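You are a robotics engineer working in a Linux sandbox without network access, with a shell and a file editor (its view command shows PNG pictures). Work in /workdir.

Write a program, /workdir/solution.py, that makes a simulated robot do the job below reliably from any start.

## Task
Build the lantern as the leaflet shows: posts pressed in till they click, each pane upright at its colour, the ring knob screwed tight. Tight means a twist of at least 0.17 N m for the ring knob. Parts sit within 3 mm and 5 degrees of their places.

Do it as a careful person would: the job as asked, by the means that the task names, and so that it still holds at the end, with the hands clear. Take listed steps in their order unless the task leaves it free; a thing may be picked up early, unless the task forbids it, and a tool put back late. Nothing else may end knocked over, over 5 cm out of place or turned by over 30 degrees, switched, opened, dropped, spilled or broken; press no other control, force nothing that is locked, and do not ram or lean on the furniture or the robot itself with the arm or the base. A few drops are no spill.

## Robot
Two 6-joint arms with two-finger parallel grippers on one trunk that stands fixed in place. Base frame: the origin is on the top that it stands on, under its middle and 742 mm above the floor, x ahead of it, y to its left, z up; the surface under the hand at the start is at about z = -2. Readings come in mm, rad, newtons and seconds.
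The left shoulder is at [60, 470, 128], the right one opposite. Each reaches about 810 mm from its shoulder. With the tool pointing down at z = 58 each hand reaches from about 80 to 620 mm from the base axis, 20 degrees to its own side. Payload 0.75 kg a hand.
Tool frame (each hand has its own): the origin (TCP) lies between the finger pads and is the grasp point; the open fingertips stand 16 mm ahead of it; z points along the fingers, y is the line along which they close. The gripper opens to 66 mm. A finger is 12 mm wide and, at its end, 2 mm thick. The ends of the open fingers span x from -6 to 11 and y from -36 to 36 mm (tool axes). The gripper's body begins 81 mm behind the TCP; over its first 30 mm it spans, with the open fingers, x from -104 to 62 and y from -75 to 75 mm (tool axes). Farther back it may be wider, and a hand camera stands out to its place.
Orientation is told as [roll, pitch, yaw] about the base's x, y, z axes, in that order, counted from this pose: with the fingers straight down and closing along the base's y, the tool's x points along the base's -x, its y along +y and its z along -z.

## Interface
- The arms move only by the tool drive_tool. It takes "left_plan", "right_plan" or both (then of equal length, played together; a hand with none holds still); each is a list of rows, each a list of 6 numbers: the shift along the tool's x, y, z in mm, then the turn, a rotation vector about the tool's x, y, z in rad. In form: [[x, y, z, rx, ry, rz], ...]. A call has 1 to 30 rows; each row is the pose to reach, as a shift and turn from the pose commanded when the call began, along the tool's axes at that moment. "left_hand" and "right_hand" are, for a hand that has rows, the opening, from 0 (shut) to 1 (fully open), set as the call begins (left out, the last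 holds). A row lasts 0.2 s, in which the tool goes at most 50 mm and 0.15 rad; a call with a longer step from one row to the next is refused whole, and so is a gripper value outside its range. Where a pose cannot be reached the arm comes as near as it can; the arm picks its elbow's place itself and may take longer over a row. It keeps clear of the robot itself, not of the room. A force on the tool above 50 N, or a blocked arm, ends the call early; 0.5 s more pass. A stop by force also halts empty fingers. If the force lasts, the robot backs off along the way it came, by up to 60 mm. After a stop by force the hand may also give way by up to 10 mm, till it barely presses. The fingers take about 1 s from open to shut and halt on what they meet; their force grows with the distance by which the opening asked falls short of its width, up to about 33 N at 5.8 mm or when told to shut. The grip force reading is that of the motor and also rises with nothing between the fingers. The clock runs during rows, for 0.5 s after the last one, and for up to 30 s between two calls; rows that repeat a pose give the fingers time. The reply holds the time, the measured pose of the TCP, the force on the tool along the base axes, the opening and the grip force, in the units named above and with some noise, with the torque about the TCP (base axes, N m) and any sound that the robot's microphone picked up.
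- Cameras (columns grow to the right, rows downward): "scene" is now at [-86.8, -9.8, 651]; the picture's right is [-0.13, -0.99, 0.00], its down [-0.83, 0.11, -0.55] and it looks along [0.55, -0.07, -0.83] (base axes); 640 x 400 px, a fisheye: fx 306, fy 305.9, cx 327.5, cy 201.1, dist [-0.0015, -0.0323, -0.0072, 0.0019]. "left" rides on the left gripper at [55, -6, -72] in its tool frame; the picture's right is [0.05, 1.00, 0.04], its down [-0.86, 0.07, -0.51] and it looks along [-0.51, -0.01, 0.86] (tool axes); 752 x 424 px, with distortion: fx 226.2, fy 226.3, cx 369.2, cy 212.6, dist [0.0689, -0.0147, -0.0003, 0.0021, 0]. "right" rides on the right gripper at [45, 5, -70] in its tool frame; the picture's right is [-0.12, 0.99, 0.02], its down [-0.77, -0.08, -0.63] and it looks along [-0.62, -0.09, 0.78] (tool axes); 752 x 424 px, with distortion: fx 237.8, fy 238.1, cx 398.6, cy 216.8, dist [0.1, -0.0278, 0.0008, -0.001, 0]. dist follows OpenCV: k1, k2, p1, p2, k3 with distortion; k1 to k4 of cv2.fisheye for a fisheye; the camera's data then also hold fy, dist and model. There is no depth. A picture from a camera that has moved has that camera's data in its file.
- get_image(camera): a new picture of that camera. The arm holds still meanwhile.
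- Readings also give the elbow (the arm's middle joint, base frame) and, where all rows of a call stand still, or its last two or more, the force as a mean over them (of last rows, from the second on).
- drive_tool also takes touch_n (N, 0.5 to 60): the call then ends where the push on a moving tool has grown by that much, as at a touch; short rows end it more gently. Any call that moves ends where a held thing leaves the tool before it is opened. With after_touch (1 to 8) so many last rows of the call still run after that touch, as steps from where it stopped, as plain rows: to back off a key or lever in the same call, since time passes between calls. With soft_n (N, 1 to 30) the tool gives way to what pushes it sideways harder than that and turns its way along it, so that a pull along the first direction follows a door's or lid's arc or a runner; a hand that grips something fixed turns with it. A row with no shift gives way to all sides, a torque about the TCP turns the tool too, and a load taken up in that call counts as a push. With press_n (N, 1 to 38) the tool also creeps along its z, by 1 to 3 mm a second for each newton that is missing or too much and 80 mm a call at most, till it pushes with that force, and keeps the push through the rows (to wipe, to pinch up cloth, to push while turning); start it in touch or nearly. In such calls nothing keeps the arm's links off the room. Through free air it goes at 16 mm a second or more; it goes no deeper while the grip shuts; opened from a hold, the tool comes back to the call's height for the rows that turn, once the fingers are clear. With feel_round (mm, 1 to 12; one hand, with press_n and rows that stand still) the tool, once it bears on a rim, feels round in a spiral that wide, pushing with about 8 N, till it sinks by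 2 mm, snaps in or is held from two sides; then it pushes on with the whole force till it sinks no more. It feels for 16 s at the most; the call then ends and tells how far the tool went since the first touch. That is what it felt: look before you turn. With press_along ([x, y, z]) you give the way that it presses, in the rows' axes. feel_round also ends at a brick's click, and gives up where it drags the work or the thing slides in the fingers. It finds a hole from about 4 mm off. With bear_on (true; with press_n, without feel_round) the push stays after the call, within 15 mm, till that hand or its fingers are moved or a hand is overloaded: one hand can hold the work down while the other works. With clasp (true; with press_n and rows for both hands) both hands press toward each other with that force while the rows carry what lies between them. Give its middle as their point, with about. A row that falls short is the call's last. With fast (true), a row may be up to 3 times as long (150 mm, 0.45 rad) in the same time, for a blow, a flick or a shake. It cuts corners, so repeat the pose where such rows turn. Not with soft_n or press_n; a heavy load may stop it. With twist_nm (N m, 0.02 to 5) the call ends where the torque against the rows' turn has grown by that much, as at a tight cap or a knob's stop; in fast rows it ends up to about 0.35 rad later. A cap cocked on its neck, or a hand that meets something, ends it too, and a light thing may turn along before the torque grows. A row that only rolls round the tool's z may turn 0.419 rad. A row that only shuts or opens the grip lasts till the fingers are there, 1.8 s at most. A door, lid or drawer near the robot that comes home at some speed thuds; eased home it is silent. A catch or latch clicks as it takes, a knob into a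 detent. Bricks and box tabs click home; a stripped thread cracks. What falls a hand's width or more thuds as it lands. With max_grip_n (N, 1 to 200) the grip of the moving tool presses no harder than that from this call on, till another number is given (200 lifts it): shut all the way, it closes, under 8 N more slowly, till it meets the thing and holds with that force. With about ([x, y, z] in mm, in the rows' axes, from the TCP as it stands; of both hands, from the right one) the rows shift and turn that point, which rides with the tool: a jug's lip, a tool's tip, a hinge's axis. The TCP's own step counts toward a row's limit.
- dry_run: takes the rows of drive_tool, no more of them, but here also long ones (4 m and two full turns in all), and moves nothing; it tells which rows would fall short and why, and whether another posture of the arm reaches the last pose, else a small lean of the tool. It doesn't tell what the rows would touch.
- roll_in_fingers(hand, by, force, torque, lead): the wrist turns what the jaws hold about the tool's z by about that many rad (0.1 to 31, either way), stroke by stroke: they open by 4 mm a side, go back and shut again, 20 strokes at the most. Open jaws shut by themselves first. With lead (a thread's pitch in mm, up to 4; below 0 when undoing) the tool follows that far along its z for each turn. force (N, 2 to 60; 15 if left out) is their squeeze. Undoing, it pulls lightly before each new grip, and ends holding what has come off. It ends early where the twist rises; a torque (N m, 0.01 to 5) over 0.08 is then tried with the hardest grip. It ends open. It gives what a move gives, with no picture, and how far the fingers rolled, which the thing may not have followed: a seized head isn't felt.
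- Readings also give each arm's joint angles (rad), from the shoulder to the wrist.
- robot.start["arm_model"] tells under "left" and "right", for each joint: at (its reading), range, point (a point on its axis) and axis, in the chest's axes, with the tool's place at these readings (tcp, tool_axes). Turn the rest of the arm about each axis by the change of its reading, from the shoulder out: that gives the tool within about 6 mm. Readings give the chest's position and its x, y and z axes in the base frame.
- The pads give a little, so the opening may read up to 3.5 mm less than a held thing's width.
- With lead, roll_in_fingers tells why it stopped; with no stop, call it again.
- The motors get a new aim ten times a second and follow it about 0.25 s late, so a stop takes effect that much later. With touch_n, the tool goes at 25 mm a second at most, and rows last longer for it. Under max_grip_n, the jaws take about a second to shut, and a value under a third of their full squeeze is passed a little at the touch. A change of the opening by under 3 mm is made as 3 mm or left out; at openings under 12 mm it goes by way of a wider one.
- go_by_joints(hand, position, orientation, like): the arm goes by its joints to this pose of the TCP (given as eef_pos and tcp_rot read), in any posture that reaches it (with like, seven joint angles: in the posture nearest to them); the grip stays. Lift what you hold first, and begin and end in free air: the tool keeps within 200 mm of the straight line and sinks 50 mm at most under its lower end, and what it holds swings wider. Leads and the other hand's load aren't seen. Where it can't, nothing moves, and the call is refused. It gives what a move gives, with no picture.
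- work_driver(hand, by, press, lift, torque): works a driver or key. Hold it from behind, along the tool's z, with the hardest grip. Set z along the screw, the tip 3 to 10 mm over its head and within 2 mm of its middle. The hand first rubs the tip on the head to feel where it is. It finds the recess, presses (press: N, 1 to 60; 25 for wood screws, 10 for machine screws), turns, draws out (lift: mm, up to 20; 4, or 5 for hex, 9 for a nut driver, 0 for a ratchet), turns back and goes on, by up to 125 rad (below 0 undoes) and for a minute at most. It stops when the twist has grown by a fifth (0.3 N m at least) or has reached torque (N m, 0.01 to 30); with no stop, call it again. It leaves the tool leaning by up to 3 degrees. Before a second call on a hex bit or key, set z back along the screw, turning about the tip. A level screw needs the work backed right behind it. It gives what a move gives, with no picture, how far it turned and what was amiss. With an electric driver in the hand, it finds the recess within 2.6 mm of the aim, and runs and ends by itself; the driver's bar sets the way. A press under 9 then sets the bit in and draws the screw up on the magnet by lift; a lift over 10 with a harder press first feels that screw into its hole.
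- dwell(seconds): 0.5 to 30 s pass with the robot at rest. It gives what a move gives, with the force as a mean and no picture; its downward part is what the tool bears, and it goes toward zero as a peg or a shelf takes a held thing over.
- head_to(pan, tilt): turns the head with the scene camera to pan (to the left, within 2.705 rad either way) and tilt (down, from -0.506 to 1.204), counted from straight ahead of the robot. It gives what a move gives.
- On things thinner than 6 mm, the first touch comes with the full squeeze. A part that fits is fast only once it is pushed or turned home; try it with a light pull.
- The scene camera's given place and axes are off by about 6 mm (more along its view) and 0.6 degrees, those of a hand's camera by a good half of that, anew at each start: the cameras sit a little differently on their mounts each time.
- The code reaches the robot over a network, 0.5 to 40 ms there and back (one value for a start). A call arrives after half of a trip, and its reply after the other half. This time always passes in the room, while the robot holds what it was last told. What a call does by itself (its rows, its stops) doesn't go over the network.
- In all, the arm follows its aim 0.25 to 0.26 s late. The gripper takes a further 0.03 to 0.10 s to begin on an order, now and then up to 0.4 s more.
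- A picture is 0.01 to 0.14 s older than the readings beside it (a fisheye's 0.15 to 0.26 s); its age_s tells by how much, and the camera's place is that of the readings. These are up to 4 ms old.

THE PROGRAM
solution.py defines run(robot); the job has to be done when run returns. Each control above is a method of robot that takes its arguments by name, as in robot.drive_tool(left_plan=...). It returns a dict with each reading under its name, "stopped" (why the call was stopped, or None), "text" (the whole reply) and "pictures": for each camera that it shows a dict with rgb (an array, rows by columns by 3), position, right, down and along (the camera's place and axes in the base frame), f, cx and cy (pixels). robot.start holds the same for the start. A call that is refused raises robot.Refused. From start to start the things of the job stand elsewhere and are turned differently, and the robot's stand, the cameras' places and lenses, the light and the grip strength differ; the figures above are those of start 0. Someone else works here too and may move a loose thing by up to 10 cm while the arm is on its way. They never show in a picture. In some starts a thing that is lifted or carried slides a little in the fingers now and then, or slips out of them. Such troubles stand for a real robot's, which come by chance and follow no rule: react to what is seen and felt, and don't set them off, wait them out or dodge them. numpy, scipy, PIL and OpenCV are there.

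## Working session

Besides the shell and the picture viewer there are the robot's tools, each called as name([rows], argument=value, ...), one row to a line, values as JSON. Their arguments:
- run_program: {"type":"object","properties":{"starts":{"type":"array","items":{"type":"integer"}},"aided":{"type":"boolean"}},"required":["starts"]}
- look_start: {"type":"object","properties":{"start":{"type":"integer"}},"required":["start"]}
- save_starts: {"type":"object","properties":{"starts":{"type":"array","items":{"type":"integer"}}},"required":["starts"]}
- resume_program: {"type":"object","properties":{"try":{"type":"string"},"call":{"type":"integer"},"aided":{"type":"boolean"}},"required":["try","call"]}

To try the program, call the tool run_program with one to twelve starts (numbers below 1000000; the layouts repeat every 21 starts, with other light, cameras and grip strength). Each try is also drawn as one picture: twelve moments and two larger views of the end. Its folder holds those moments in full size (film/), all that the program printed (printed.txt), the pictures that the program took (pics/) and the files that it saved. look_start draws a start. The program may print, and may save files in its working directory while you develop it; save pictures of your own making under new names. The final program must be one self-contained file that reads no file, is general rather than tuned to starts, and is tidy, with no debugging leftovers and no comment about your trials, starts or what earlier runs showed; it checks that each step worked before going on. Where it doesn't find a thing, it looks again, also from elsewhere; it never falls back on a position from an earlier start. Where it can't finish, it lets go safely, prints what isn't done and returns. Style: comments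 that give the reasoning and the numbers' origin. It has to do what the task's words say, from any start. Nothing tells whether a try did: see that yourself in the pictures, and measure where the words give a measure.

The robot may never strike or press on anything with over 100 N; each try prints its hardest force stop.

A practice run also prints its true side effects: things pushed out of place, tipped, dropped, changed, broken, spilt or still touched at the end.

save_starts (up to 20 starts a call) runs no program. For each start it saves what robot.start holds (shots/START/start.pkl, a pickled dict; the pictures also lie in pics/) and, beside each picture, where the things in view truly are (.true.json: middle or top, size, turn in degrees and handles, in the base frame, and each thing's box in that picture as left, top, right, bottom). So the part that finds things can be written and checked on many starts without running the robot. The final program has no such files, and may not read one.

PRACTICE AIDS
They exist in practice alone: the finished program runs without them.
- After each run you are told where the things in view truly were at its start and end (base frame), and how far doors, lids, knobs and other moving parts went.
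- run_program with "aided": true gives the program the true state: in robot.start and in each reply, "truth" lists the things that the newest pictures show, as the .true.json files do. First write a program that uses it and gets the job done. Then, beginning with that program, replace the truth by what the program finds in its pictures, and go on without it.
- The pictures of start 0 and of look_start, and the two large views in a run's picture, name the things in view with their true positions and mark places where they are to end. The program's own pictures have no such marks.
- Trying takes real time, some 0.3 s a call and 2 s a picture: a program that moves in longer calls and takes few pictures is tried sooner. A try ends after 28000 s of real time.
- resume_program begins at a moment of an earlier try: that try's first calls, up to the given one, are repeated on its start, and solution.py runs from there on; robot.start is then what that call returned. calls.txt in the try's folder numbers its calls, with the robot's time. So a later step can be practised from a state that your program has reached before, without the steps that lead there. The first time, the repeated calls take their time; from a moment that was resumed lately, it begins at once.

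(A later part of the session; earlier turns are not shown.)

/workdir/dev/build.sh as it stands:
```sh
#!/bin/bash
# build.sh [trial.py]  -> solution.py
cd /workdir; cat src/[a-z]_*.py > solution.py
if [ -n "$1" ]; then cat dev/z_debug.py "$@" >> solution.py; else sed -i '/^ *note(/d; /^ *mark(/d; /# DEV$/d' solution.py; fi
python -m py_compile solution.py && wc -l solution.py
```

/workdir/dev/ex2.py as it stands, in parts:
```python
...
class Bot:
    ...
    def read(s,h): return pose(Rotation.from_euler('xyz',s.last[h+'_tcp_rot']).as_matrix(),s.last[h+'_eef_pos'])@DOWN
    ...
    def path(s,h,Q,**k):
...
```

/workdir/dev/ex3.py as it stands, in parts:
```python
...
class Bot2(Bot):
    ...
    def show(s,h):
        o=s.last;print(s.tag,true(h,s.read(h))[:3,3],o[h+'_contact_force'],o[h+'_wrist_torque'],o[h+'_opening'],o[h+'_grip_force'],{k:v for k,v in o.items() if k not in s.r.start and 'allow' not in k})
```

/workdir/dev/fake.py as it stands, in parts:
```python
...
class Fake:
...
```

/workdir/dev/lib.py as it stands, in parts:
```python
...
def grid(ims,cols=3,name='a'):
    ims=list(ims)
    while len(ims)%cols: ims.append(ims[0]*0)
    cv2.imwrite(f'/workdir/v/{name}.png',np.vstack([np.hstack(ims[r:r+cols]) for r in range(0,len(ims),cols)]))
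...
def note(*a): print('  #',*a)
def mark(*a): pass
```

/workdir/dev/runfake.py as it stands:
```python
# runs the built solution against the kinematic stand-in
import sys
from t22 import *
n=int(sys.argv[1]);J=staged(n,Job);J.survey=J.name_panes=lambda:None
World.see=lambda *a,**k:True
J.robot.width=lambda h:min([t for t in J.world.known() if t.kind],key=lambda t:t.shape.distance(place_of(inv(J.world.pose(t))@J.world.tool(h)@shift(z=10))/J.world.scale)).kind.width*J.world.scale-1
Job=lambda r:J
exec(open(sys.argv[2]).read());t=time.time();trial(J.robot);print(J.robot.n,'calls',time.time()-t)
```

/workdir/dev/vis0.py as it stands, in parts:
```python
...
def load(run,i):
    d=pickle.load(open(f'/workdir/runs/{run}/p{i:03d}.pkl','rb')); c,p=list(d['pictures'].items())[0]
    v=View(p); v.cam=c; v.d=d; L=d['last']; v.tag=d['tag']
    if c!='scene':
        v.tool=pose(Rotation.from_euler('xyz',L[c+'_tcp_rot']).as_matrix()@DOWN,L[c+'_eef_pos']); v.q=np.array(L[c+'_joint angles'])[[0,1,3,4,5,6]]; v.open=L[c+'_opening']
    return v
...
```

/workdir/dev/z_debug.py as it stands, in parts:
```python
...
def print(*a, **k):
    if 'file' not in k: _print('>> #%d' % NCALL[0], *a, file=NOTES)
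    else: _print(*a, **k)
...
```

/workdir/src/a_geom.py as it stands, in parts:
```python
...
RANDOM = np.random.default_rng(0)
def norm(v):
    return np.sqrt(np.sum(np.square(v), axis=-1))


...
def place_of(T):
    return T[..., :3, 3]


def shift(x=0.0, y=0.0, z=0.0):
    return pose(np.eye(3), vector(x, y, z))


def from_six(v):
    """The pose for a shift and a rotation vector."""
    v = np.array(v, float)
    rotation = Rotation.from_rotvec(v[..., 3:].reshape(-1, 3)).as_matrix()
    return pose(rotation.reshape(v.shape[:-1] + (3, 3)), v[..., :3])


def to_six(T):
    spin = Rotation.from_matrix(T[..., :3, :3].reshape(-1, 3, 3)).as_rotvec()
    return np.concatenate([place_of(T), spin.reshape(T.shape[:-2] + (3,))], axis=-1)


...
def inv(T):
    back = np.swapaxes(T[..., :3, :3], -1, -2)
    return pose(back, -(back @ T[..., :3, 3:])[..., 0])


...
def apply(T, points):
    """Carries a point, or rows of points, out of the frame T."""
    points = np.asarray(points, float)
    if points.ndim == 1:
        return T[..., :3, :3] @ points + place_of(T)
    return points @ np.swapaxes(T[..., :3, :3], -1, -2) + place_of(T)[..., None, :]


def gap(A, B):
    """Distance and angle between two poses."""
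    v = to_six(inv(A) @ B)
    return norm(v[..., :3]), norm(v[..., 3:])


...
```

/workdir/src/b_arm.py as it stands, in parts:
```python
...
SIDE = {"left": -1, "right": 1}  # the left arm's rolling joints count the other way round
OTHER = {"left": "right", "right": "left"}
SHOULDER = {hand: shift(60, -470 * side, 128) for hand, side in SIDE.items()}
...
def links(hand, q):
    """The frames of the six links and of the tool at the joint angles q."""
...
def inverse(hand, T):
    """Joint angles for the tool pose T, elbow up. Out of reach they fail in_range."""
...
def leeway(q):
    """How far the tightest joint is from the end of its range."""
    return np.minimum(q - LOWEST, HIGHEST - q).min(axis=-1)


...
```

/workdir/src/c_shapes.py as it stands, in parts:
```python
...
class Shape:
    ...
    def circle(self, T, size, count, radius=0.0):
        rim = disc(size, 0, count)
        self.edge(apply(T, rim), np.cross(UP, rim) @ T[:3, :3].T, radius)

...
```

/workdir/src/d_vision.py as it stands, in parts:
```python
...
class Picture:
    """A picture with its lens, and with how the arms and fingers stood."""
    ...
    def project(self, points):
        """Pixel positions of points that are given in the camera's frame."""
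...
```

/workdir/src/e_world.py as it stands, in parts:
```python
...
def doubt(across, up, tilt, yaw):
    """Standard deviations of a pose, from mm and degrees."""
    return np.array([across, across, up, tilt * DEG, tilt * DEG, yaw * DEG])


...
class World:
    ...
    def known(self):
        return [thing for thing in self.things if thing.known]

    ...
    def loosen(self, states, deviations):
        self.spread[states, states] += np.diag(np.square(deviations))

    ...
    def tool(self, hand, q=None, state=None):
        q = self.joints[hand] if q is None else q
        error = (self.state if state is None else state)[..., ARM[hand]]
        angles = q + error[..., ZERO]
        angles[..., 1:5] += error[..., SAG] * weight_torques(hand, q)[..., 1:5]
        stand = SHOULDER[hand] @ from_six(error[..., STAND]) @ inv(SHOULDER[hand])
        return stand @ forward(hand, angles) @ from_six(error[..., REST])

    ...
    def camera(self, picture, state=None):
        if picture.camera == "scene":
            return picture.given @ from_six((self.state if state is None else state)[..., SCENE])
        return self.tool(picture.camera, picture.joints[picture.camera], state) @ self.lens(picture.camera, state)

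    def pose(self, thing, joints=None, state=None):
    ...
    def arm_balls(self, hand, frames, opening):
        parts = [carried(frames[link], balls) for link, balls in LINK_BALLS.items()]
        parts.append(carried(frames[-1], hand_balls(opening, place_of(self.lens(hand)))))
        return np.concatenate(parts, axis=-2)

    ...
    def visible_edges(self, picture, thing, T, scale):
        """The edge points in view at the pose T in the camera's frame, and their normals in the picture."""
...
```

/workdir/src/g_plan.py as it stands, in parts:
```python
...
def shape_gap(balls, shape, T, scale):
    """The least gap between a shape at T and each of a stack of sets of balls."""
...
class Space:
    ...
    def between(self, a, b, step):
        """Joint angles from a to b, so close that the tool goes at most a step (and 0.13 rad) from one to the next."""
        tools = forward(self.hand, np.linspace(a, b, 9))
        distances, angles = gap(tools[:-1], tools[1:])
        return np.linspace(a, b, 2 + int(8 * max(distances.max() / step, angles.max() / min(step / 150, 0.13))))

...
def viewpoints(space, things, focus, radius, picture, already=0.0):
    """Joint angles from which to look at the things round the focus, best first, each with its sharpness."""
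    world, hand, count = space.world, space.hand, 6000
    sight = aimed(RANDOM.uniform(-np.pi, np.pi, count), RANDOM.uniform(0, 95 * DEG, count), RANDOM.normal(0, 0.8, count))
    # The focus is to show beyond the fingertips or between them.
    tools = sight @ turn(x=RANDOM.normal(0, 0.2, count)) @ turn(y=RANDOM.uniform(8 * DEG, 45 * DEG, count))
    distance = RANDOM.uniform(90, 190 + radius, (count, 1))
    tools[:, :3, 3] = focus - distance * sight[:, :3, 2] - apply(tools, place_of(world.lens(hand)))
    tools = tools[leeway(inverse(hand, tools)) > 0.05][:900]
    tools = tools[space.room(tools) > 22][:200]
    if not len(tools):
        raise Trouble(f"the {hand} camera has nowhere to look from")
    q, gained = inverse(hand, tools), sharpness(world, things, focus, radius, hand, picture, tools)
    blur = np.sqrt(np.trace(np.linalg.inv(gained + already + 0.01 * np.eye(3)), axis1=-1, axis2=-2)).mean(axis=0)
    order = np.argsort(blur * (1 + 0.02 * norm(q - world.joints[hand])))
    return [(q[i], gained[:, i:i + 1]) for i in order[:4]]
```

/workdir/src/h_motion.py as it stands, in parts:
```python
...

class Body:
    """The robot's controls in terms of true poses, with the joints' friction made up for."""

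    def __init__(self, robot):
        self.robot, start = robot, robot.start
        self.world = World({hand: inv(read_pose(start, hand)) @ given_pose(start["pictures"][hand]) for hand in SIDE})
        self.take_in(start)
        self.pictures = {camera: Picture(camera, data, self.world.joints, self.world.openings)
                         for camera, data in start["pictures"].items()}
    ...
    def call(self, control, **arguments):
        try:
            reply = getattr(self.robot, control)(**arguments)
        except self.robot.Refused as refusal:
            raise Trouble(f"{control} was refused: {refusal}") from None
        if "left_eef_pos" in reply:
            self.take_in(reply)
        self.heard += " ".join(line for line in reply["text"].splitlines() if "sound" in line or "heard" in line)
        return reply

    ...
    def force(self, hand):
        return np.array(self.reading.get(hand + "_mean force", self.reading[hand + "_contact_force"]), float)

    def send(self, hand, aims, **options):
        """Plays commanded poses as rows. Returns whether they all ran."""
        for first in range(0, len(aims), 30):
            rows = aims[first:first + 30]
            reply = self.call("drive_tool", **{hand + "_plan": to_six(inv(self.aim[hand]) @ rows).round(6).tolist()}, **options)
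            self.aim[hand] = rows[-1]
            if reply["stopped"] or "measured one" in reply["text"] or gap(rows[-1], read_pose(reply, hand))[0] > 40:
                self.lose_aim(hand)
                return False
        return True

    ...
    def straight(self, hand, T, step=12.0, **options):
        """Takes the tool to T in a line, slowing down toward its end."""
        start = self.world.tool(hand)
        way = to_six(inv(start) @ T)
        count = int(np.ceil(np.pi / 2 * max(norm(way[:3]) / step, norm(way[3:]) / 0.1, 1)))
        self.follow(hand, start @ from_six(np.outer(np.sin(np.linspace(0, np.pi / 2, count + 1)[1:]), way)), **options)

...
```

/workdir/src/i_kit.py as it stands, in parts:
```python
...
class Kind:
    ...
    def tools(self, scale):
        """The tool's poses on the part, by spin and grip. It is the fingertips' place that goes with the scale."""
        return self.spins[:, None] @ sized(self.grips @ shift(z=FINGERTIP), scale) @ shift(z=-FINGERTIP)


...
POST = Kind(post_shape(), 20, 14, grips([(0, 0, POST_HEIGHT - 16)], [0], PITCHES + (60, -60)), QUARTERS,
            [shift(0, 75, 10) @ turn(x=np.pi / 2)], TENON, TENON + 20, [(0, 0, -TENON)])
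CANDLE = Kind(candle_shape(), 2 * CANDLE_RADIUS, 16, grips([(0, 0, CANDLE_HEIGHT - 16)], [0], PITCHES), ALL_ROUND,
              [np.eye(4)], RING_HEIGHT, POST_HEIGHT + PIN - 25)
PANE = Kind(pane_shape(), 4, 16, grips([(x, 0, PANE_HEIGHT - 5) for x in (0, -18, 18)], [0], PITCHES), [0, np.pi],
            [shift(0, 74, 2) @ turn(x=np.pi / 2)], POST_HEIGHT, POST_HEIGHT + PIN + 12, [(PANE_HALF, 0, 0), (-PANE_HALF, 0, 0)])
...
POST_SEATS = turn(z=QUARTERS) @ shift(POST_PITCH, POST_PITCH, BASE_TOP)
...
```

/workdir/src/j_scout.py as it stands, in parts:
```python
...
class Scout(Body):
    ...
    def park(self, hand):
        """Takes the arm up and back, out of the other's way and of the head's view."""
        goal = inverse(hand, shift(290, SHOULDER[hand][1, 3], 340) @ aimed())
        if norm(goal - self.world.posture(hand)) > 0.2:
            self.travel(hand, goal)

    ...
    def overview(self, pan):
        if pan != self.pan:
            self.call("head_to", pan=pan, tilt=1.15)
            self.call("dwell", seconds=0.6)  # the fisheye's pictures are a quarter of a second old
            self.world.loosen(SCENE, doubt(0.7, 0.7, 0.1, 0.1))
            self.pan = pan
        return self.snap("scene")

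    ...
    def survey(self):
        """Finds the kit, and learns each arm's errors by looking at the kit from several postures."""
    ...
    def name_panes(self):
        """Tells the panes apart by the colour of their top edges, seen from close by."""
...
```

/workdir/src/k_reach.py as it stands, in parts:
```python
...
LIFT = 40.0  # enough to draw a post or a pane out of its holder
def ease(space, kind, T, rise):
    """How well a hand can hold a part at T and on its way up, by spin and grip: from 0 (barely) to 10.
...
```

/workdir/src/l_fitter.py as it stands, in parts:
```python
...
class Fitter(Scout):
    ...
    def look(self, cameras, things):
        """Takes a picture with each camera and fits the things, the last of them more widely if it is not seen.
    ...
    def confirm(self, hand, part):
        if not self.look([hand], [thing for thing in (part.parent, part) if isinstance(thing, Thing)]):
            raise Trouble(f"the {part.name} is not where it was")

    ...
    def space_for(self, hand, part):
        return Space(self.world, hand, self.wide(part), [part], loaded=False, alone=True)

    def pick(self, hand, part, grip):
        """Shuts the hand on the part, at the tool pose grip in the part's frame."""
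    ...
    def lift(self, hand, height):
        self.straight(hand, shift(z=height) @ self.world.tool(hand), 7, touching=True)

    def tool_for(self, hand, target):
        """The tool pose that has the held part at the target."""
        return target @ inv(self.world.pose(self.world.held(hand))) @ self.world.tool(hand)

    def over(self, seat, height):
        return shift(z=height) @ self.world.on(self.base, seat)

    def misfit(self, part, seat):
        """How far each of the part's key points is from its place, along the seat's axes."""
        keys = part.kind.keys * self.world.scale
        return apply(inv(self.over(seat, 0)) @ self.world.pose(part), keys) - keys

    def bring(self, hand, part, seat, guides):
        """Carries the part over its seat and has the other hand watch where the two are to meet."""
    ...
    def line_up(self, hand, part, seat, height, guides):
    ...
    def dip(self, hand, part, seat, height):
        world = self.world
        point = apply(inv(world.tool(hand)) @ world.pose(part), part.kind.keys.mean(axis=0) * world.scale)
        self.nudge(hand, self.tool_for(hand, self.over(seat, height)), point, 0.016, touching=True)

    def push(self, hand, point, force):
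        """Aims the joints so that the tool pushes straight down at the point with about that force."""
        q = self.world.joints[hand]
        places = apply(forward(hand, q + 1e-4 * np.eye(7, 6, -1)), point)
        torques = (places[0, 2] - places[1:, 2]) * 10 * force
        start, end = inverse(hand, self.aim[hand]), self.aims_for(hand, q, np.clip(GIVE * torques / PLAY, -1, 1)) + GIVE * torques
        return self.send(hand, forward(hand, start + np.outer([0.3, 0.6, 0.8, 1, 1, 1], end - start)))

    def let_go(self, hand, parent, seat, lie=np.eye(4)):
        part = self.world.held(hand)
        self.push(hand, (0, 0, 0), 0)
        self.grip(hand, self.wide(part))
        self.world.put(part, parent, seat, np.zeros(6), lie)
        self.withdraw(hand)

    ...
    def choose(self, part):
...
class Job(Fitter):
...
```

run_program(starts=[5,17])

```text
start 5: the program ran to its end; ended at 266 s after 141 calls; force stops 0; side effects: lt post1 is still touched; picture: runs/014_start5/film.png
truly, at the start (base frame, mm): lantern base middle [201.0, -107.0, 9.0], turned -177.0 degrees; lantern candle middle [304.0, 46.0, 26.0], turned 134.0 degrees; green pane middle [376.0, -233.0, 70.0], turned -2.0 degrees; yellow pane middle [374.0, -275.0, 70.0], turned -2.0 degrees; blue pane middle [373.0, -317.0, 70.0], turned -2.0 degrees; red pane middle [371.0, -360.0, 70.0], turned -2.0 degrees; top frame middle [270.0, 265.0, 0.0], turned 9.0 degrees; copper roof middle [339.0, -587.0, 31.0], turned -21.0 degrees; corner post middle [397.0, 125.0, 84.0], turned -170.0 degrees; corner post middle [400.0, 80.0, 84.0], turned 93.0 degrees; corner post middle [402.0, 36.0, 84.0], turned 93.0 degrees; corner post middle [404.0, -8.0, 84.0], turned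 93.0 degrees; ring knob middle [231.0, 78.0, 2.0], turned -86.0 degrees; post holder middle [401.0, 58.0, 5.0], turned -87.0 degrees; pane holder middle [373.0, -298.0, 7.0], turned -92.0 degrees; lantern leaflet middle [560.0, -125.0, 123.0], turned -93.0 degrees
truly, at the end (base frame, mm): lantern base middle [201.0, -107.0, 9.0], turned -177.0 degrees; lantern candle middle [304.0, 46.0, 26.0], turned 134.0 degrees; green pane middle [376.0, -233.0, 70.0], turned -2.0 degrees; yellow pane middle [374.0, -275.0, 70.0], turned -2.0 degrees; blue pane middle [373.0, -317.0, 70.0], turned -2.0 degrees; red pane middle [371.0, -360.0, 70.0], turned -2.0 degrees; top frame middle [270.0, 265.0, 0.0], turned 9.0 degrees; copper roof middle [339.0, -587.0, 31.0], turned -21.0 degrees; corner post middle [397.0, 125.0, 84.0], turned -170.0 degrees; corner post middle [252.0, -46.0, 106.0], turned 93.0 degrees; corner post middle [148.0, -167.0, 85.0], turned -177.0 degrees; corner post middle [260.0, -160.0, 85.0], turned -176.0 degrees; ring knob middle [231.0, 78.0, 2.0], turned -86.0 degrees; post holder middle [401.0, 58.0, 5.0], turned -87.0 degrees; pane holder middle [373.0, -298.0, 7.0], turned -92.0 degrees; lantern leaflet middle [560.0, -125.0, 123.0], turned -93.0 degrees
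self.pictures[hand], already):
                        ~~~~~~~~~~^^^^^^^^^^^^^^^^^^^^^^^^^^^^^^^^^^^^^^^^^^^^^^^^^^^^^^^^^^^^
  File "solution.py", line 1068, in viewpoints
    raise Trouble(f"the {hand} camera has nowhere to look from")
<run_path>.Trouble: the right camera has nowhere to look from

start 17: the program ran to its end; ended at 130 s after 53 calls; force stops 0; side effects: none; picture: runs/014_start17/film.png
truly, at the start (base frame, mm): lantern base middle [241.0, -53.0, 7.0], turned -178.0 degrees; lantern candle middle [194.0, 57.0, 24.0], turned 10.0 degrees; green pane middle [297.0, -269.0, 68.0], turned 23.0 degrees; yellow pane middle [281.0, -230.0, 68.0], turned 23.0 degrees; blue pane middle [312.0, -305.0, 68.0], turned 23.0 degrees; red pane middle [328.0, -344.0, 68.0], turned 23.0 degrees; top frame middle [304.0, 303.0, -2.0], turned -154.0 degrees; copper roof middle [300.0, -558.0, 29.0], turned -52.0 degrees; corner post middle [469.0, 238.0, 82.0], turned 75.0 degrees; corner post middle [458.0, 196.0, 82.0], turned 75.0 degrees; corner post middle [446.0, 153.0, 82.0], turned -14.0 degrees; corner post middle [435.0, 110.0, 82.0], turned 75.0 degrees; ring knob middle [316.0, 109.0, 0.0], turned -171.0 degrees; post holder middle [452.0, 174.0, 3.0], turned -105.0 degrees; pane holder middle [304.0, -287.0, 5.0], turned -67.0 degrees; lantern leaflet middle [621.0, -105.0, 134.0], turned -95.0 degrees
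truly, at the end (base frame, mm): lantern base middle [241.0, -53.0, 7.0], turned -178.0 degrees; lantern candle middle [194.0, 57.0, 24.0], turned 10.0 degrees; green pane middle [297.0, -269.0, 68.0], turned 23.0 degrees; yellow pane middle [281.0, -230.0, 68.0], turned 23.0 degrees; blue pane middle [312.0, -305.0, 68.0], turned 23.0 degrees; red pane middle [328.0, -344.0, 68.0], turned 23.0 degrees; top frame middle [304.0, 303.0, -2.0], turned -154.0 degrees; copper roof middle [300.0, -558.0, 29.0], turned -52.0 degrees; corner post middle [469.0, 238.0, 82.0], turned 75.0 degrees; corner post middle [458.0, 196.0, 82.0], turned 75.0 degrees; corner post middle [446.0, 153.0, 82.0], turned -14.0 degrees; corner post middle [435.0, 110.0, 82.0], turned 75.0 degrees; ring knob middle [316.0, 109.0, 0.0], turned -171.0 degrees; post holder middle [452.0, 174.0, 3.0], turned -105.0 degrees; lantern leaflet middle [621.0, -105.0, 134.0], turned -95.0 degrees; pane holder middle [304.0, -287.0, 5.0], turned -67.0 degrees
options)
  File "solution.py", line 1663, in call
    r = _call(self, control, **k); NCALL[0] += 1
  File "solution.py", line 1112, in call
    raise Trouble(f"{control} was refused: {refusal}") from None
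<run_path>.Trouble: drive_tool was refused: row 12 steps farther than a row can; nothing moved
```

```bash
cd /workdir && cut -c1-200 runs/014_start5/notes.txt | head -70
```

```text
  #48 MARK surveyed t=118 cpu=12
  #48 choose post 0.43242846758612613 right 2
  #55 settled 1 0.81
  #56 gripped post 17.8 33.3 [-4.77 -7.65  0.43]
  #58 in hand [-1.2  -0.08 -0.73 -1.02 -0.46  0.14]
  #65 line up [-0.67 -0.89  9.52]
  #67 settled 2 0.60
  #69 line up [-0.49  0.08 -0.52]
  #69 MARK lined t=149 cpu=15
  #70 dip [[-0.45  0.3   8.59]] [ 0.2 -0.2  3.1]
  #72 seen [[-0.35  0.37  8.98]]
  #73 down [[-0.29 -1.13  1.74]] [-0.73 -1.28  7.58]
  #74 push 10 [[ 0.05 -0.41  1.63]] [-0.98  0.17 10.12] 
  #75 push 18 [[-0.    0.08  1.45]] [-2.14 -0.39 15.79] 
  #76 push 26 [[-0.04  0.46  1.27]] [-0.1   1.18 23.14] 
  #77 drive_tool heard: snap
  #77 push 34 [[-0.15  2.    0.32]] [-2.67  1.2  21.24] heard: snap
  #79 seen [[-0.23  0.19  0.58]] in hand [-1.32 -0.22 -1.18 -0.67 -1.24  0.43]
  #84 final [-0.11  0.11  0.71 -0.16  0.03 -0.21]
  #85 MARK post t=172 cpu=16
  #85 choose post 0.44098484755454065 right 2
  #97 settled 5 0.66
  #98 gripped post 17.8 33.0 [4.16 7.53 0.08]
  #100 in hand [-0.64 -0.02 -0.94  0.03 -0.13  0.25]
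  #106 line up [-1.63  4.38  6.21]
  #108 settled 2 0.29
  #110 line up [-0.02  0.09  0.44]
  #110 MARK lined t=209 cpu=20
  #111 dip [[-0.26 -0.65  8.55]] [0.5 0.  3.5]
  #113 seen [[0.14 0.53 8.84]]
  #114 down [[ 0.04 -2.57  1.17]] [0.85 0.12 9.19]
  #115 push 10 [[-0.39 -2.09  1.03]] [-1.76 -0.15 10.83] 
  #116 push 18 [[-0.13 -1.41  0.83]] [-1.59 -1.09 15.83] 
  #117 push 26 [[-1.06 -0.15  0.68]] [-0.25  0.16 22.2 ] 
  #118 drive_tool heard: snap
  #118 push 34 [[-0.13  2.2  -0.2 ]] [ 0.35  1.37 27.28] heard: snap
  #120 seen [[-0.13  0.31  0.11]] in hand [-0.34 -0.01 -2.11 -0.28 -0.67  0.09]
  #125 final [-0.04  0.14  0.01 -0.15 -0.05  0.3 ]
  #126 MARK post t=234 cpu=21
  #126 choose post 0.44195118863850846 left 2
  #134 settled 1 0.41
  #135 gripped post 17.8 32.6 [ 1.85 -3.34  4.2 ]
  #137 in hand [-1.39  0.02 -0.71  0.02 -0.23  0.13]
  #141 Traceback (most recent call last):
  File "solution.py", line 1695, in run
    try: trial(robot)
         ~~~~~^^^^^^^
  File "solution.py", line 1704, in trial
    j.bring(h,p,seat,[j.base]); e=p.kind.engage*w.scale
    ~~~~~~~^^^^^^^^^^^^^^^^^^^
  File "solution.py", line 1591, in bring
    self.view(OTHER[hand], things, focus, radius, own, swept.reshape(-1, 4))
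    ~~~~~~~~~^^^^^^^^^^^^^^^^^^^^^^^^^^^^^^^^^^^^^^^^^^^^^^^^^^^^^^^^^^^^^^^
  File "solution.py", line 1412, in view
    for goal, gained in viewpoints(space, things, focus, radius, self.pictures[hand], already):
                        ~~~~~~~~~~^^^^^^^^^^^^^^^^^^^^^^^^^^^^^^^^^^^^^^^^^^^^^^^^^^^^^^^^^^^^
  File "solution.py", line 1068, in viewpoints
    raise Trouble(f"the {hand} camera has nowhere to look from")
<run_path>.Trouble: the right camera has nowhere to look from
```

```bash
cd /workdir && cat >> dev/lib.py <<'E'
def restore(w, d):
    w.state, w.spread, w.mounts, w.joints, w.openings = d['state'].copy(), d['spread'].astype(float), d['mounts'], dict(d['joints']), dict(d['openings'])
    for t, e in zip(w.things, d['things']):
        t.__dict__.update(e)
        if isinstance(t.parent, int): t.parent = w.things[t.parent]
class Run:
    def __init__(s,name):
        from fake import Fake
        s.dir=sorted(glob.glob(f'/workdir/runs/{name}'))[-1];s.L=pickle.load(open(s.dir+'/log.pkl','rb'));s.j=Job(Fake(0));s.w=s.j.world
        s.marks=[pickle.loads(m) for m in s.L['marks']]
    def at(s,i):
        m=s.marks[i];restore(s.w,m['world']);s.j.__dict__.update(m['extra'])
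        for h in SIDE: s.j.robot.T[h]=s.j.aim[h];s.j.robot.o[h]=s.w.openings[h]
        return s.j
    def pic(s,i):
        e=s.L['pics'][i];p=Picture.__new__(Picture);p.__dict__.update(e['pic']);restore(s.w,e['world'])
        p.rgb=cv2.imread(f"{s.dir}/pics/{e['call']+1:03d}_{p.camera}.png")[...,::-1].astype(np.float32);p.vivid=2.2*p.rgb-1.4*p.rgb.mean(axis=2,keepdims=True);p.grains={};p.call=e['call']
        return p
    def bycall(s,c): return [i for i,e in enumerate(s.L['pics']) if e['call']<=c][-1]
E
cat > dev/show.py <<'E'
# show.py RUN [name] call call ... : pictures with the fitted edges; a name zooms in on that thing; -call shows it bare
from lib import *
r=Run(sys.argv[1]);A=sys.argv[2:];name=None;ims=[]
if not A[0].lstrip('-').isdigit(): name=A.pop(0)
size=(500,380) if name or len(A)>4 else (752,424)
for c in A:
    i=r.bycall(abs(int(c)));p=r.pic(i);uv=[];cols=[];zoom=None;txt=f'{p.call} {p.camera}'
    for k,ok,m,n,s,(T,sc) in {f[1]:f[1:] for f in r.L['fits'] if f[0]==i}.values():
        th=r.w.things[k]
        if th.shape is None: continue
        P,_=r.w.visible_edges(p,th,T,sc);u=p.project(apply(T,P*sc));uv+=list(u);cols+=[(0,255,0) if ok else (0,0,255)]*len(u);txt+=f' {th.name[:6]} {m:.2f}'
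        if name and name in th.name and len(u): zoom=u
    if name and zoom is None:
        th=[t for t in r.w.known() if name in t.name]
        if th: zoom=np.clip(p.project(apply(inv(r.w.camera(p))@r.w.pose(th[0]),th[0].shape.points*r.w.scale)),0,p.size)
    if zoom is None: zoom=np.array([[10,10],p.size-10.])
    lo,hi=zoom.min(0)-(20 if name else 10),zoom.max(0)+(20 if name else 10); ce=(lo+hi)/2; k=min(np.array(size)/(hi-lo))*(1 if p.camera=='scene' else -1)
    M=np.array([[k,0,size[0]/2-k*ce[0]],[0,k,size[1]/2-k*ce[1]]]); im=cv2.warpAffine((255*(p.rgb[...,::-1]/255)**.7).astype(np.uint8),M,size,flags=cv2.INTER_CUBIC)
    if int(c)>0:
        for u,col in zip(uv,cols): cv2.circle(im,tuple(np.round((M[:,:2]@u+M[:,2])*16).astype(int)),14,col,-1,cv2.LINE_AA,4)
    cv2.putText(im,txt,(4,14),0,.45,(0,255,255),1);ims.append(im)
grid(ims,min(len(ims),3 if size[0]==500 else 2))
E
cat > dev/t23.py <<'E'
from lib import *
r=Run('014_start5');j=r.at(1);w=j.world;p=j.posts[1]
for h in SIDE:
    sp=j.space_for(h,p);print(sp.opening,ease(sp,POST,w.pose(p),LIFT),ease(sp,POST,j.over(p.home,0),30))
E
cd dev && python t23.py; python show.py 014_start5 50 52 54 58 68 69
```

```text
32.77134724941257 [[-17.91 -16.51 -16.36 -22.61 -11.34  -9.48  -9.14 -25.89 -21.25]
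 [-17.91 -16.51 -15.1  -14.34  -0.29  -0.16   0.4  -16.07  -0.22]
 [-17.91 -12.15 -11.6  -21.51 -16.51 -16.36 -22.61 -18.29 -25.89]
 [-17.91  -0.29   0.44  -0.24 -16.51 -15.1  -14.34  -0.22 -16.07]] [[-17.9  -16.5  -15.09 -13.69 -16.52 -15.11 -13.7  -12.28 -12.29]
 [-17.9  -16.49   8.42   7.63 -16.53 -18.39 -27.82  -4.31 -34.66]
 [-17.9  -16.52 -15.11 -13.7  -16.5  -15.09 -13.69 -12.29 -12.28]
 [-17.9  -16.53 -18.39 -27.82 -16.49  -7.45  -2.62 -34.66  -4.31]]
32.77134724941257 [[-17.96 -16.55 -13.32 -28.49 -16.55 -15.14 -18.09 -43.02 -21.73]
 [-17.96 -16.55 -15.14 -13.73 -16.55  -0.16   0.4  -13.81  -0.22]
 [-17.96 -16.55 -15.14 -18.09 -16.55 -19.33 -35.62 -21.73 -50.48]
 [-17.96 -16.55   0.44  -0.24 -16.55 -15.14 -13.73  -0.22 -13.81]] [[  9.99   9.21   8.43   7.64   9.22   8.43   7.65   6.85   6.86]
 [  9.99   6.1   -9.3  -28.14   9.23   8.44   7.65  -8.35   6.87]
 [  9.99   9.22   8.43   7.65   9.21   8.43   7.64   6.86   6.85]
 [  9.99   9.23   8.44   7.65   9.2    8.42   1.43   6.87  -8.35]][ WARN:0@0.246] global loadsave.cpp:275 findDecoder imread_('/workdir/runs/014_start5/pics/053_right.png'): can't open/read file: check file path/integrity
Traceback (most recent call last):
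  File "/workdir/dev/show.py", line 7, in <module>
    i=r.bycall(abs(int(c)));p=r.pic(i);uv=[];cols=[];zoom=None;txt=f'{p.call} {p.camera}'
                              ~~~~~^^^
  File "/workdir/dev/lib.py", line 75, in pic
    p.rgb=cv2.imread(f"{s.dir}/pics/{e['call']+1:03d}_{p.camera}.png")[...,::-1].astype(np.float32);p.vivid=2.2*p.rgb-1.4*p.rgb.mean(axis=2,keepdims=True);p.grains={};p.call=e['call']
          ~~~~~~~~~~~~~~~~~~~~~~~~~~~~~~~~~~~~~~~~~~~~~~~~~~~~~~~~~~~~^^^^^^^^^^
TypeError: 'NoneType' object is not subscriptable
```

View /workdir/v/a.png

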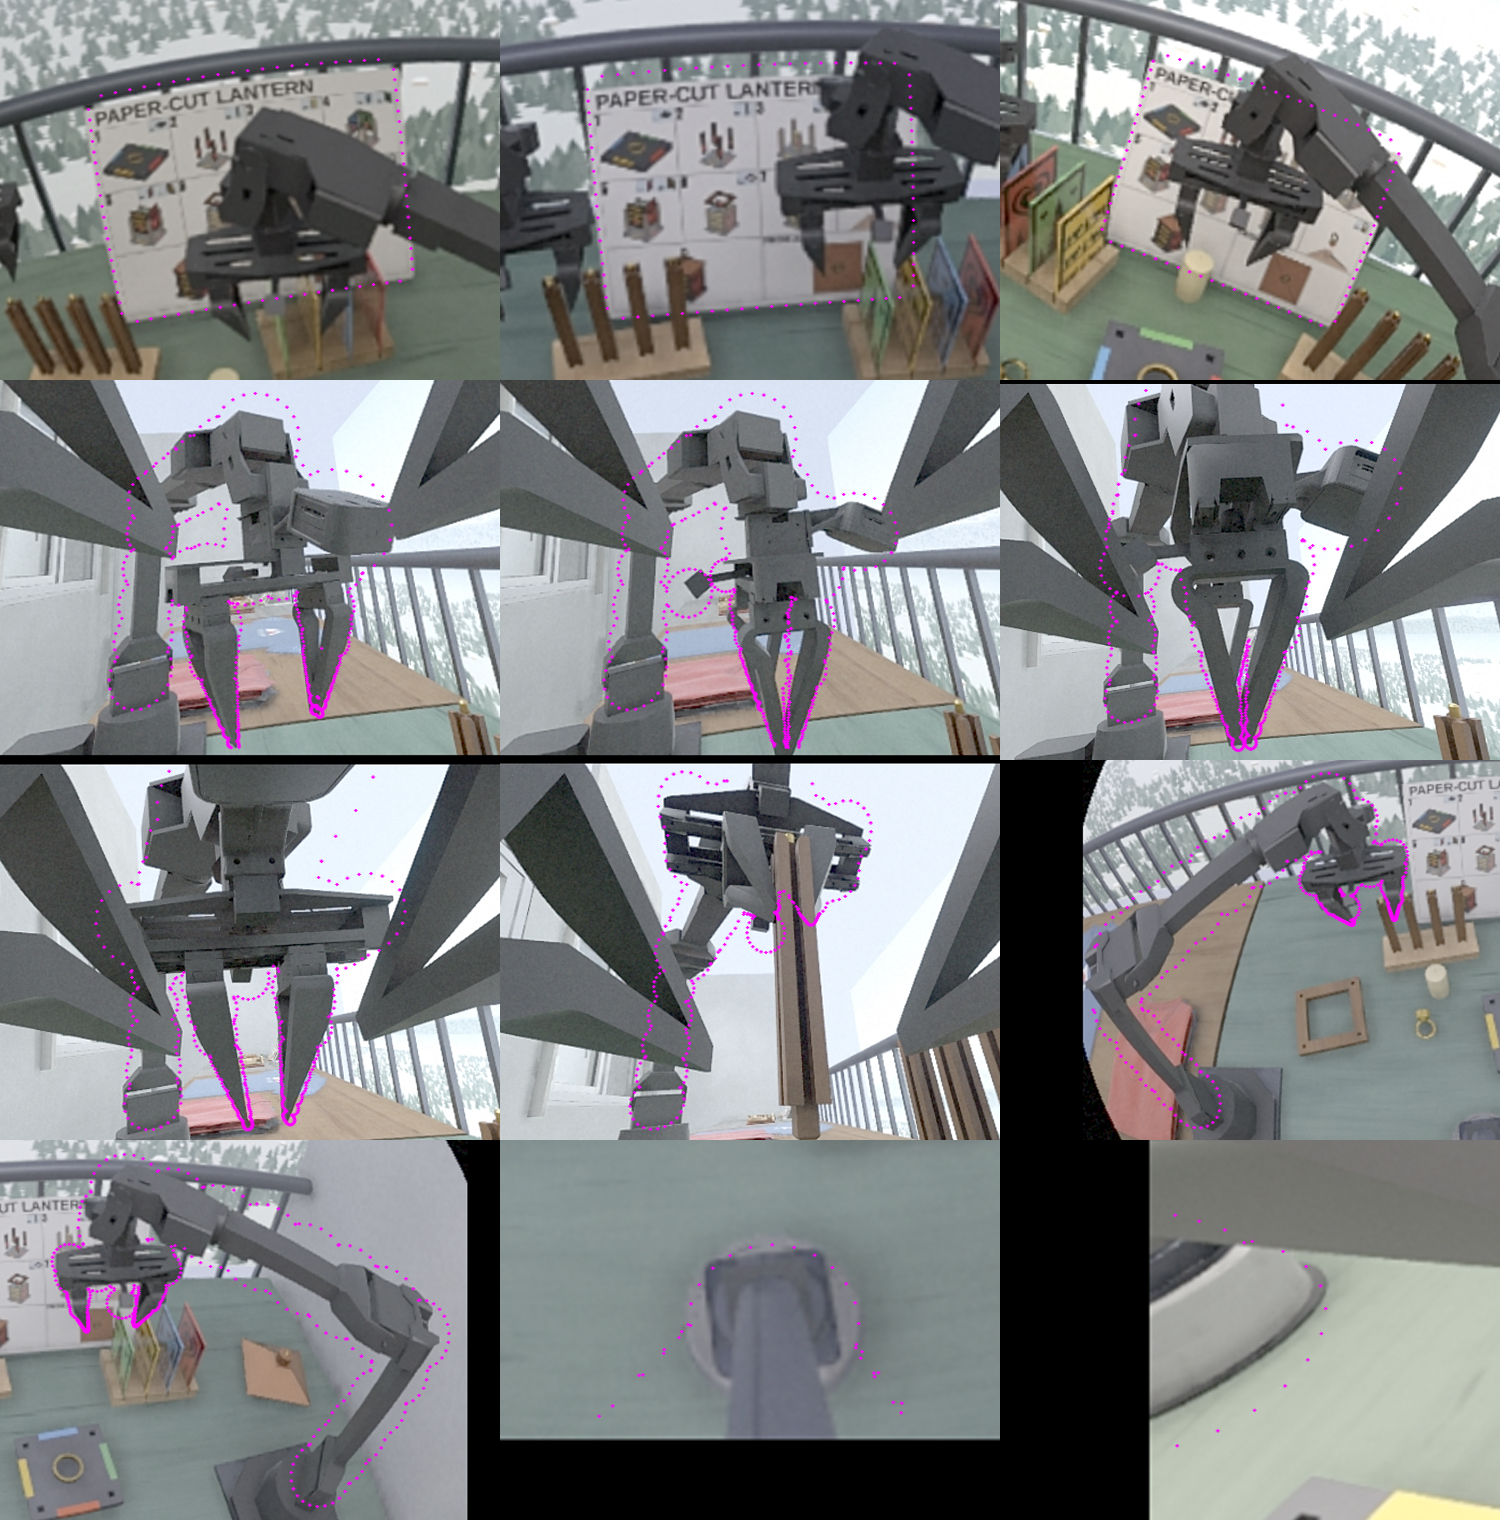

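```bash
cd /workdir && ls runs/014_start5/pics/*.png | xargs -n1 basename | tr '\n' ' '; grep get_image runs/014_start5/calls.txt | cut -d' ' -f1 | tr '\n' ' '; cat > dev/t23.py <<'E'
from lib import *
r=Run('014_start5');j=r.at(1);w=j.world;p=j.posts[1];h='left'
sp=j.space_for(h,p);T=shift(z=np.array([0,8,20,40]))@w.pose(p)@POST.tools(w.scale)[3,2];q=inverse(h,T);print(q,leeway(q))
b=w.arm_balls(h,links(h,q),sp.opening)
for s in sp.solids: print(place_of(s[1]),shape_gap(b,*s))
E
cd dev && python t23.py
```

```text
000_left.png 000_right.png 000_scene.png 007_left.png 010_right.png 013_scene.png 016_left.png 018_left.png 021_left.png 025_left.png 028_left.png 030_left.png 033_left.png 037_right.png 040_right.png 042_right.png 045_right.png 047_right.png 051_right.png 055_right.png 059_right.png 062_right.png 064_right.png 067_right.png 069_right.png 074_right.png 076_right.png 081_left.png 082_right.png 085_left.png 086_right.png 088_left.png 089_right.png 096_left.png 097_right.png 102_left.png 103_right.png 108_right.png 111_right.png 113_right.png 122_right.png 124_right.png 128_left.png 129_right.png 132_left.png 133_right.png 135_left.png 136_right.png 143_left.png 144_right.png 148_left.png 149_right.png 154_left.png 157_left.png 159_left.png 163_left.png 165_left.png 6 8 11 13 15 17 20 22 24 26 29 31 33 35 37 40 43 46 48 50 52 54 58 60 64 65 68 69 71 72 78 79 83 84 88 90 92 100 102 105 106 109 110 112 113 119 120 124 125 129 131 133 137 139 [[ 1.06  0.56  1.13 -0.49  1.25  1.22]
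 [ 1.06  0.56  1.1  -0.49  1.27  1.21]
 [ 1.06  0.55  1.07 -0.48  1.3   1.19]
 [ 1.06  0.55  1.01 -0.48  1.36  1.16]] [0.59 0.59 0.6  0.56]
[ 205.76 -110.64   -6.31] [116.03 120.54 128.41 140.79]
[405.71  75.45  16.44] [ 1.4   2.26  4.68 12.3 ]
[403.54 119.51  16.44] [32.45 32.45 34.46 38.79]
[ 373.68 -365.91    1.56] [309.36 309.16 308.87 308.38]
[ 375.58 -323.83    1.4 ] [267.03 266.82 266.52 266.01]
[ 377.58 -281.57    1.24] [225.41 225.22 224.95 224.5 ]
[ 380.08 -238.76    1.26] [183.11 182.95 182.71 182.31]
[310.38  42.28  -5.42] [ 65.93  73.93  85.93 105.93]
[277.92 260.28  -6.2 ] [127.42 127.53 127.64 127.7 ]
[ 340.96 -592.32   -6.02] [435.14 435.14 435.13 435.13]
[261.41  75.84   9.93] [123.84 131.53 141.08 151.24]
[406.8   53.42  -6.08] [109.26 117.26 129.26 149.26]
[ 376.36 -302.14   -6.09] [174.3  182.3  194.3  201.68]
[ 327.83 -149.95   -6.02] [ 2.73  7.41 14.43 26.14]
[0. 0. 0.] [54.82 54.93 55.04 55.1 ]
```

```bash
cd /workdir && python - <<'E'
p='dev/lib.py';s=open(p).read()
s=s.replace('''cv2.imread(f"{s.dir}/pics/{e['call']+1:03d}_{p.camera}.png")''','''cv2.imread(sorted(glob.glob(s.dir+'/pics/*.png'),key=lambda f:int(os.path.basename(f).split('_')[0]))[i-len(s.L['pics'])])''')
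open(p,'w').write(s)
E
cd dev; python show.py 014_start5 11 54 68 69
```

```text
(no output)
```

View /workdir/v/a.png

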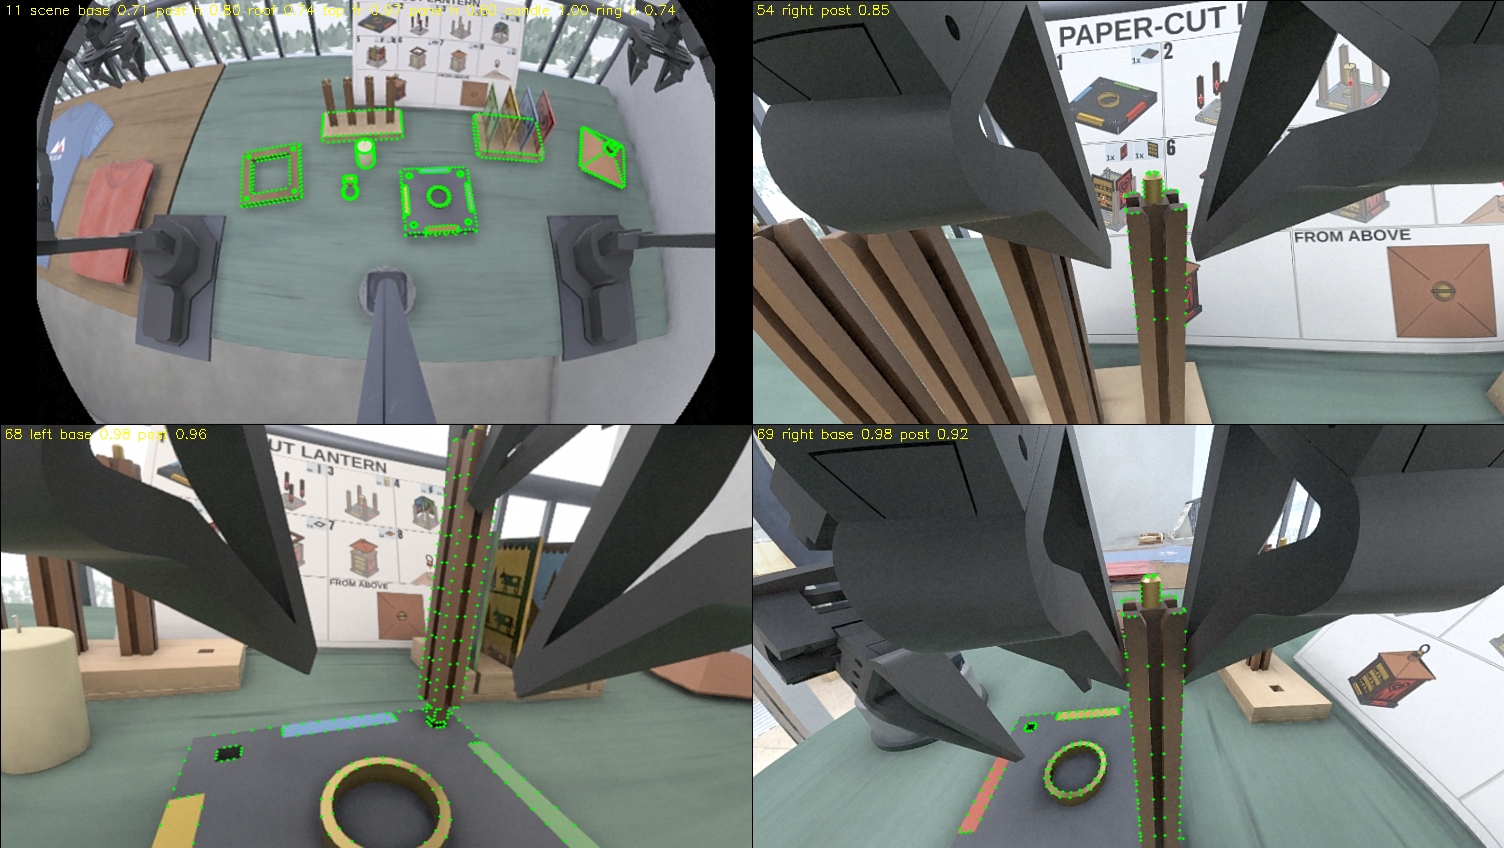

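```bash
cd /workdir && python - <<'E'
p='src/j_scout.py';s=open(p).read()
s=s.replace("tilt=1.15","tilt=0.98")
open(p,'w').write(s)
p='src/g_plan.py';s=open(p).read()
s=s.replace("(and 0.13 rad)","(and 0.11 rad)").replace("min(step / 150, 0.13)","min(step / 150, 0.11)").replace("RANDOM.uniform(90, 190 + radius, (count, 1))","90 + RANDOM.exponential(50 + radius / 2, (count, 1))")
s=s.replace("[:900]","[:1500]")
open(p,'w').write(s)
p='src/h_motion.py';s=open(p).read()
s=s.replace('''        for first in range(0, len(aims), 30):
''','''        aims = short_rows(self.aim[hand], aims)
        for first in range(0, len(aims), 30):
''').replace('''class Body:''','''def short_rows(start, poses):
    """The poses, with more put in where a step is longer than a row may be."""
    rows = [start]
    for T in poses:
        way = to_six(inv(rows[-1]) @ T)
        count = 1 + int(max(norm(way[:3]) / 48, norm(way[3:]) / 0.14))
        rows.extend(rows[-1] @ from_six(np.linspace(0, way, count + 1)[1:]))
    return np.array(rows[1:])


class Body:''').replace('''" ".join(line for line in reply["text"].splitlines() if "sound" in line or "heard" in line)''','''str(reply.get("heard", ""))''')
open(p,'w').write(s)
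E
cat > dev/trial1.py <<'E'
def trial(robot):
    j=Job(robot); j.survey(); j.name_panes(); w=j.world; mark(j,'surveyed'); note(place_of(w.pose(j.leaflet)))
    near=min(SIDE,key=lambda h:gap(SHOULDER[h],w.pose(j.post_holder))[0])
    for p,S in zip(j.posts,sorted(POST_SEATS,key=lambda S:-gap(SHOULDER[near],j.over(S,0))[0])): p.home=S
    K=np.array([1,1,1,57,57,57])
    for p in j.posts+[j.candle]+sorted(j.panes,key=lambda p:p.name)+[j.frame,j.roof]:
        G=[j.base]+([] if p.kind in (POST,CANDLE) else j.posts+[j.frame]*(p is j.roof))
        h,g,seat=j.choose(p); j.pick(h,p,g); j.lift(h,LIFT); j.confirm(h,p); note('in hand',w.state[p.states]*K)
        j.bring(h,p,seat,G); e=p.kind.engage*w.scale
        for k in range(5):
            j.line_up(h,p,seat,e+2,G); mark(j,'lined '+p.name)
            j.dip(h,p,seat,e-4); note('dip',j.misfit(p,seat).ravel(),j.force(h)); j.look([OTHER[h],h],G+[p]); note('seen',e,j.misfit(p,seat).ravel())
            if j.misfit(p,seat)[:,2].max()<e-1.5: break
            j.straight(h,j.tool_for(h,j.over(seat,e+6)))
        else: return
        if p.kind is PANE:
            for z in (e-20,e-60,10):
                j.straight(h,j.tool_for(h,j.over(seat,z)),6,touching=True); note('slide',z,j.misfit(p,seat).ravel(),j.force(h))
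        j.straight(h,j.tool_for(h,j.over(seat,-1)),3,touching=True); note('down',j.misfit(p,seat).ravel(),j.force(h))
        pt=place_of(inv(w.tool(h))@w.pose(p)); j.heard=''
        for F in (20,34,46,56) if p.kind is POST else ():
            j.push(h,pt,F); note('push',F,j.misfit(p,seat),j.force(h),j.heard)
            if j.heard: break
        j.look([OTHER[h],h],G+[p]); note('seen',j.misfit(p,seat).ravel(),'in hand',w.state[p.states]*K)
        j.let_go(h,j.base,seat); w.loosen(p.states,doubt(.6,2,1,1)); j.look([OTHER[h],h],G+[p]); note('final',w.state[p.states]*K)
        j.park(OTHER[h]); mark(j,'done '+p.name)
E
cd dev && python runfake.py 5 trial1.py | tail -2; cd .. && dev/build.sh dev/trial1.py
```

```text
  # seen 13.192307692307692 [ 1.11 -1.58 18.15]
210 calls 11.367546319961548
1734 solution.py
```

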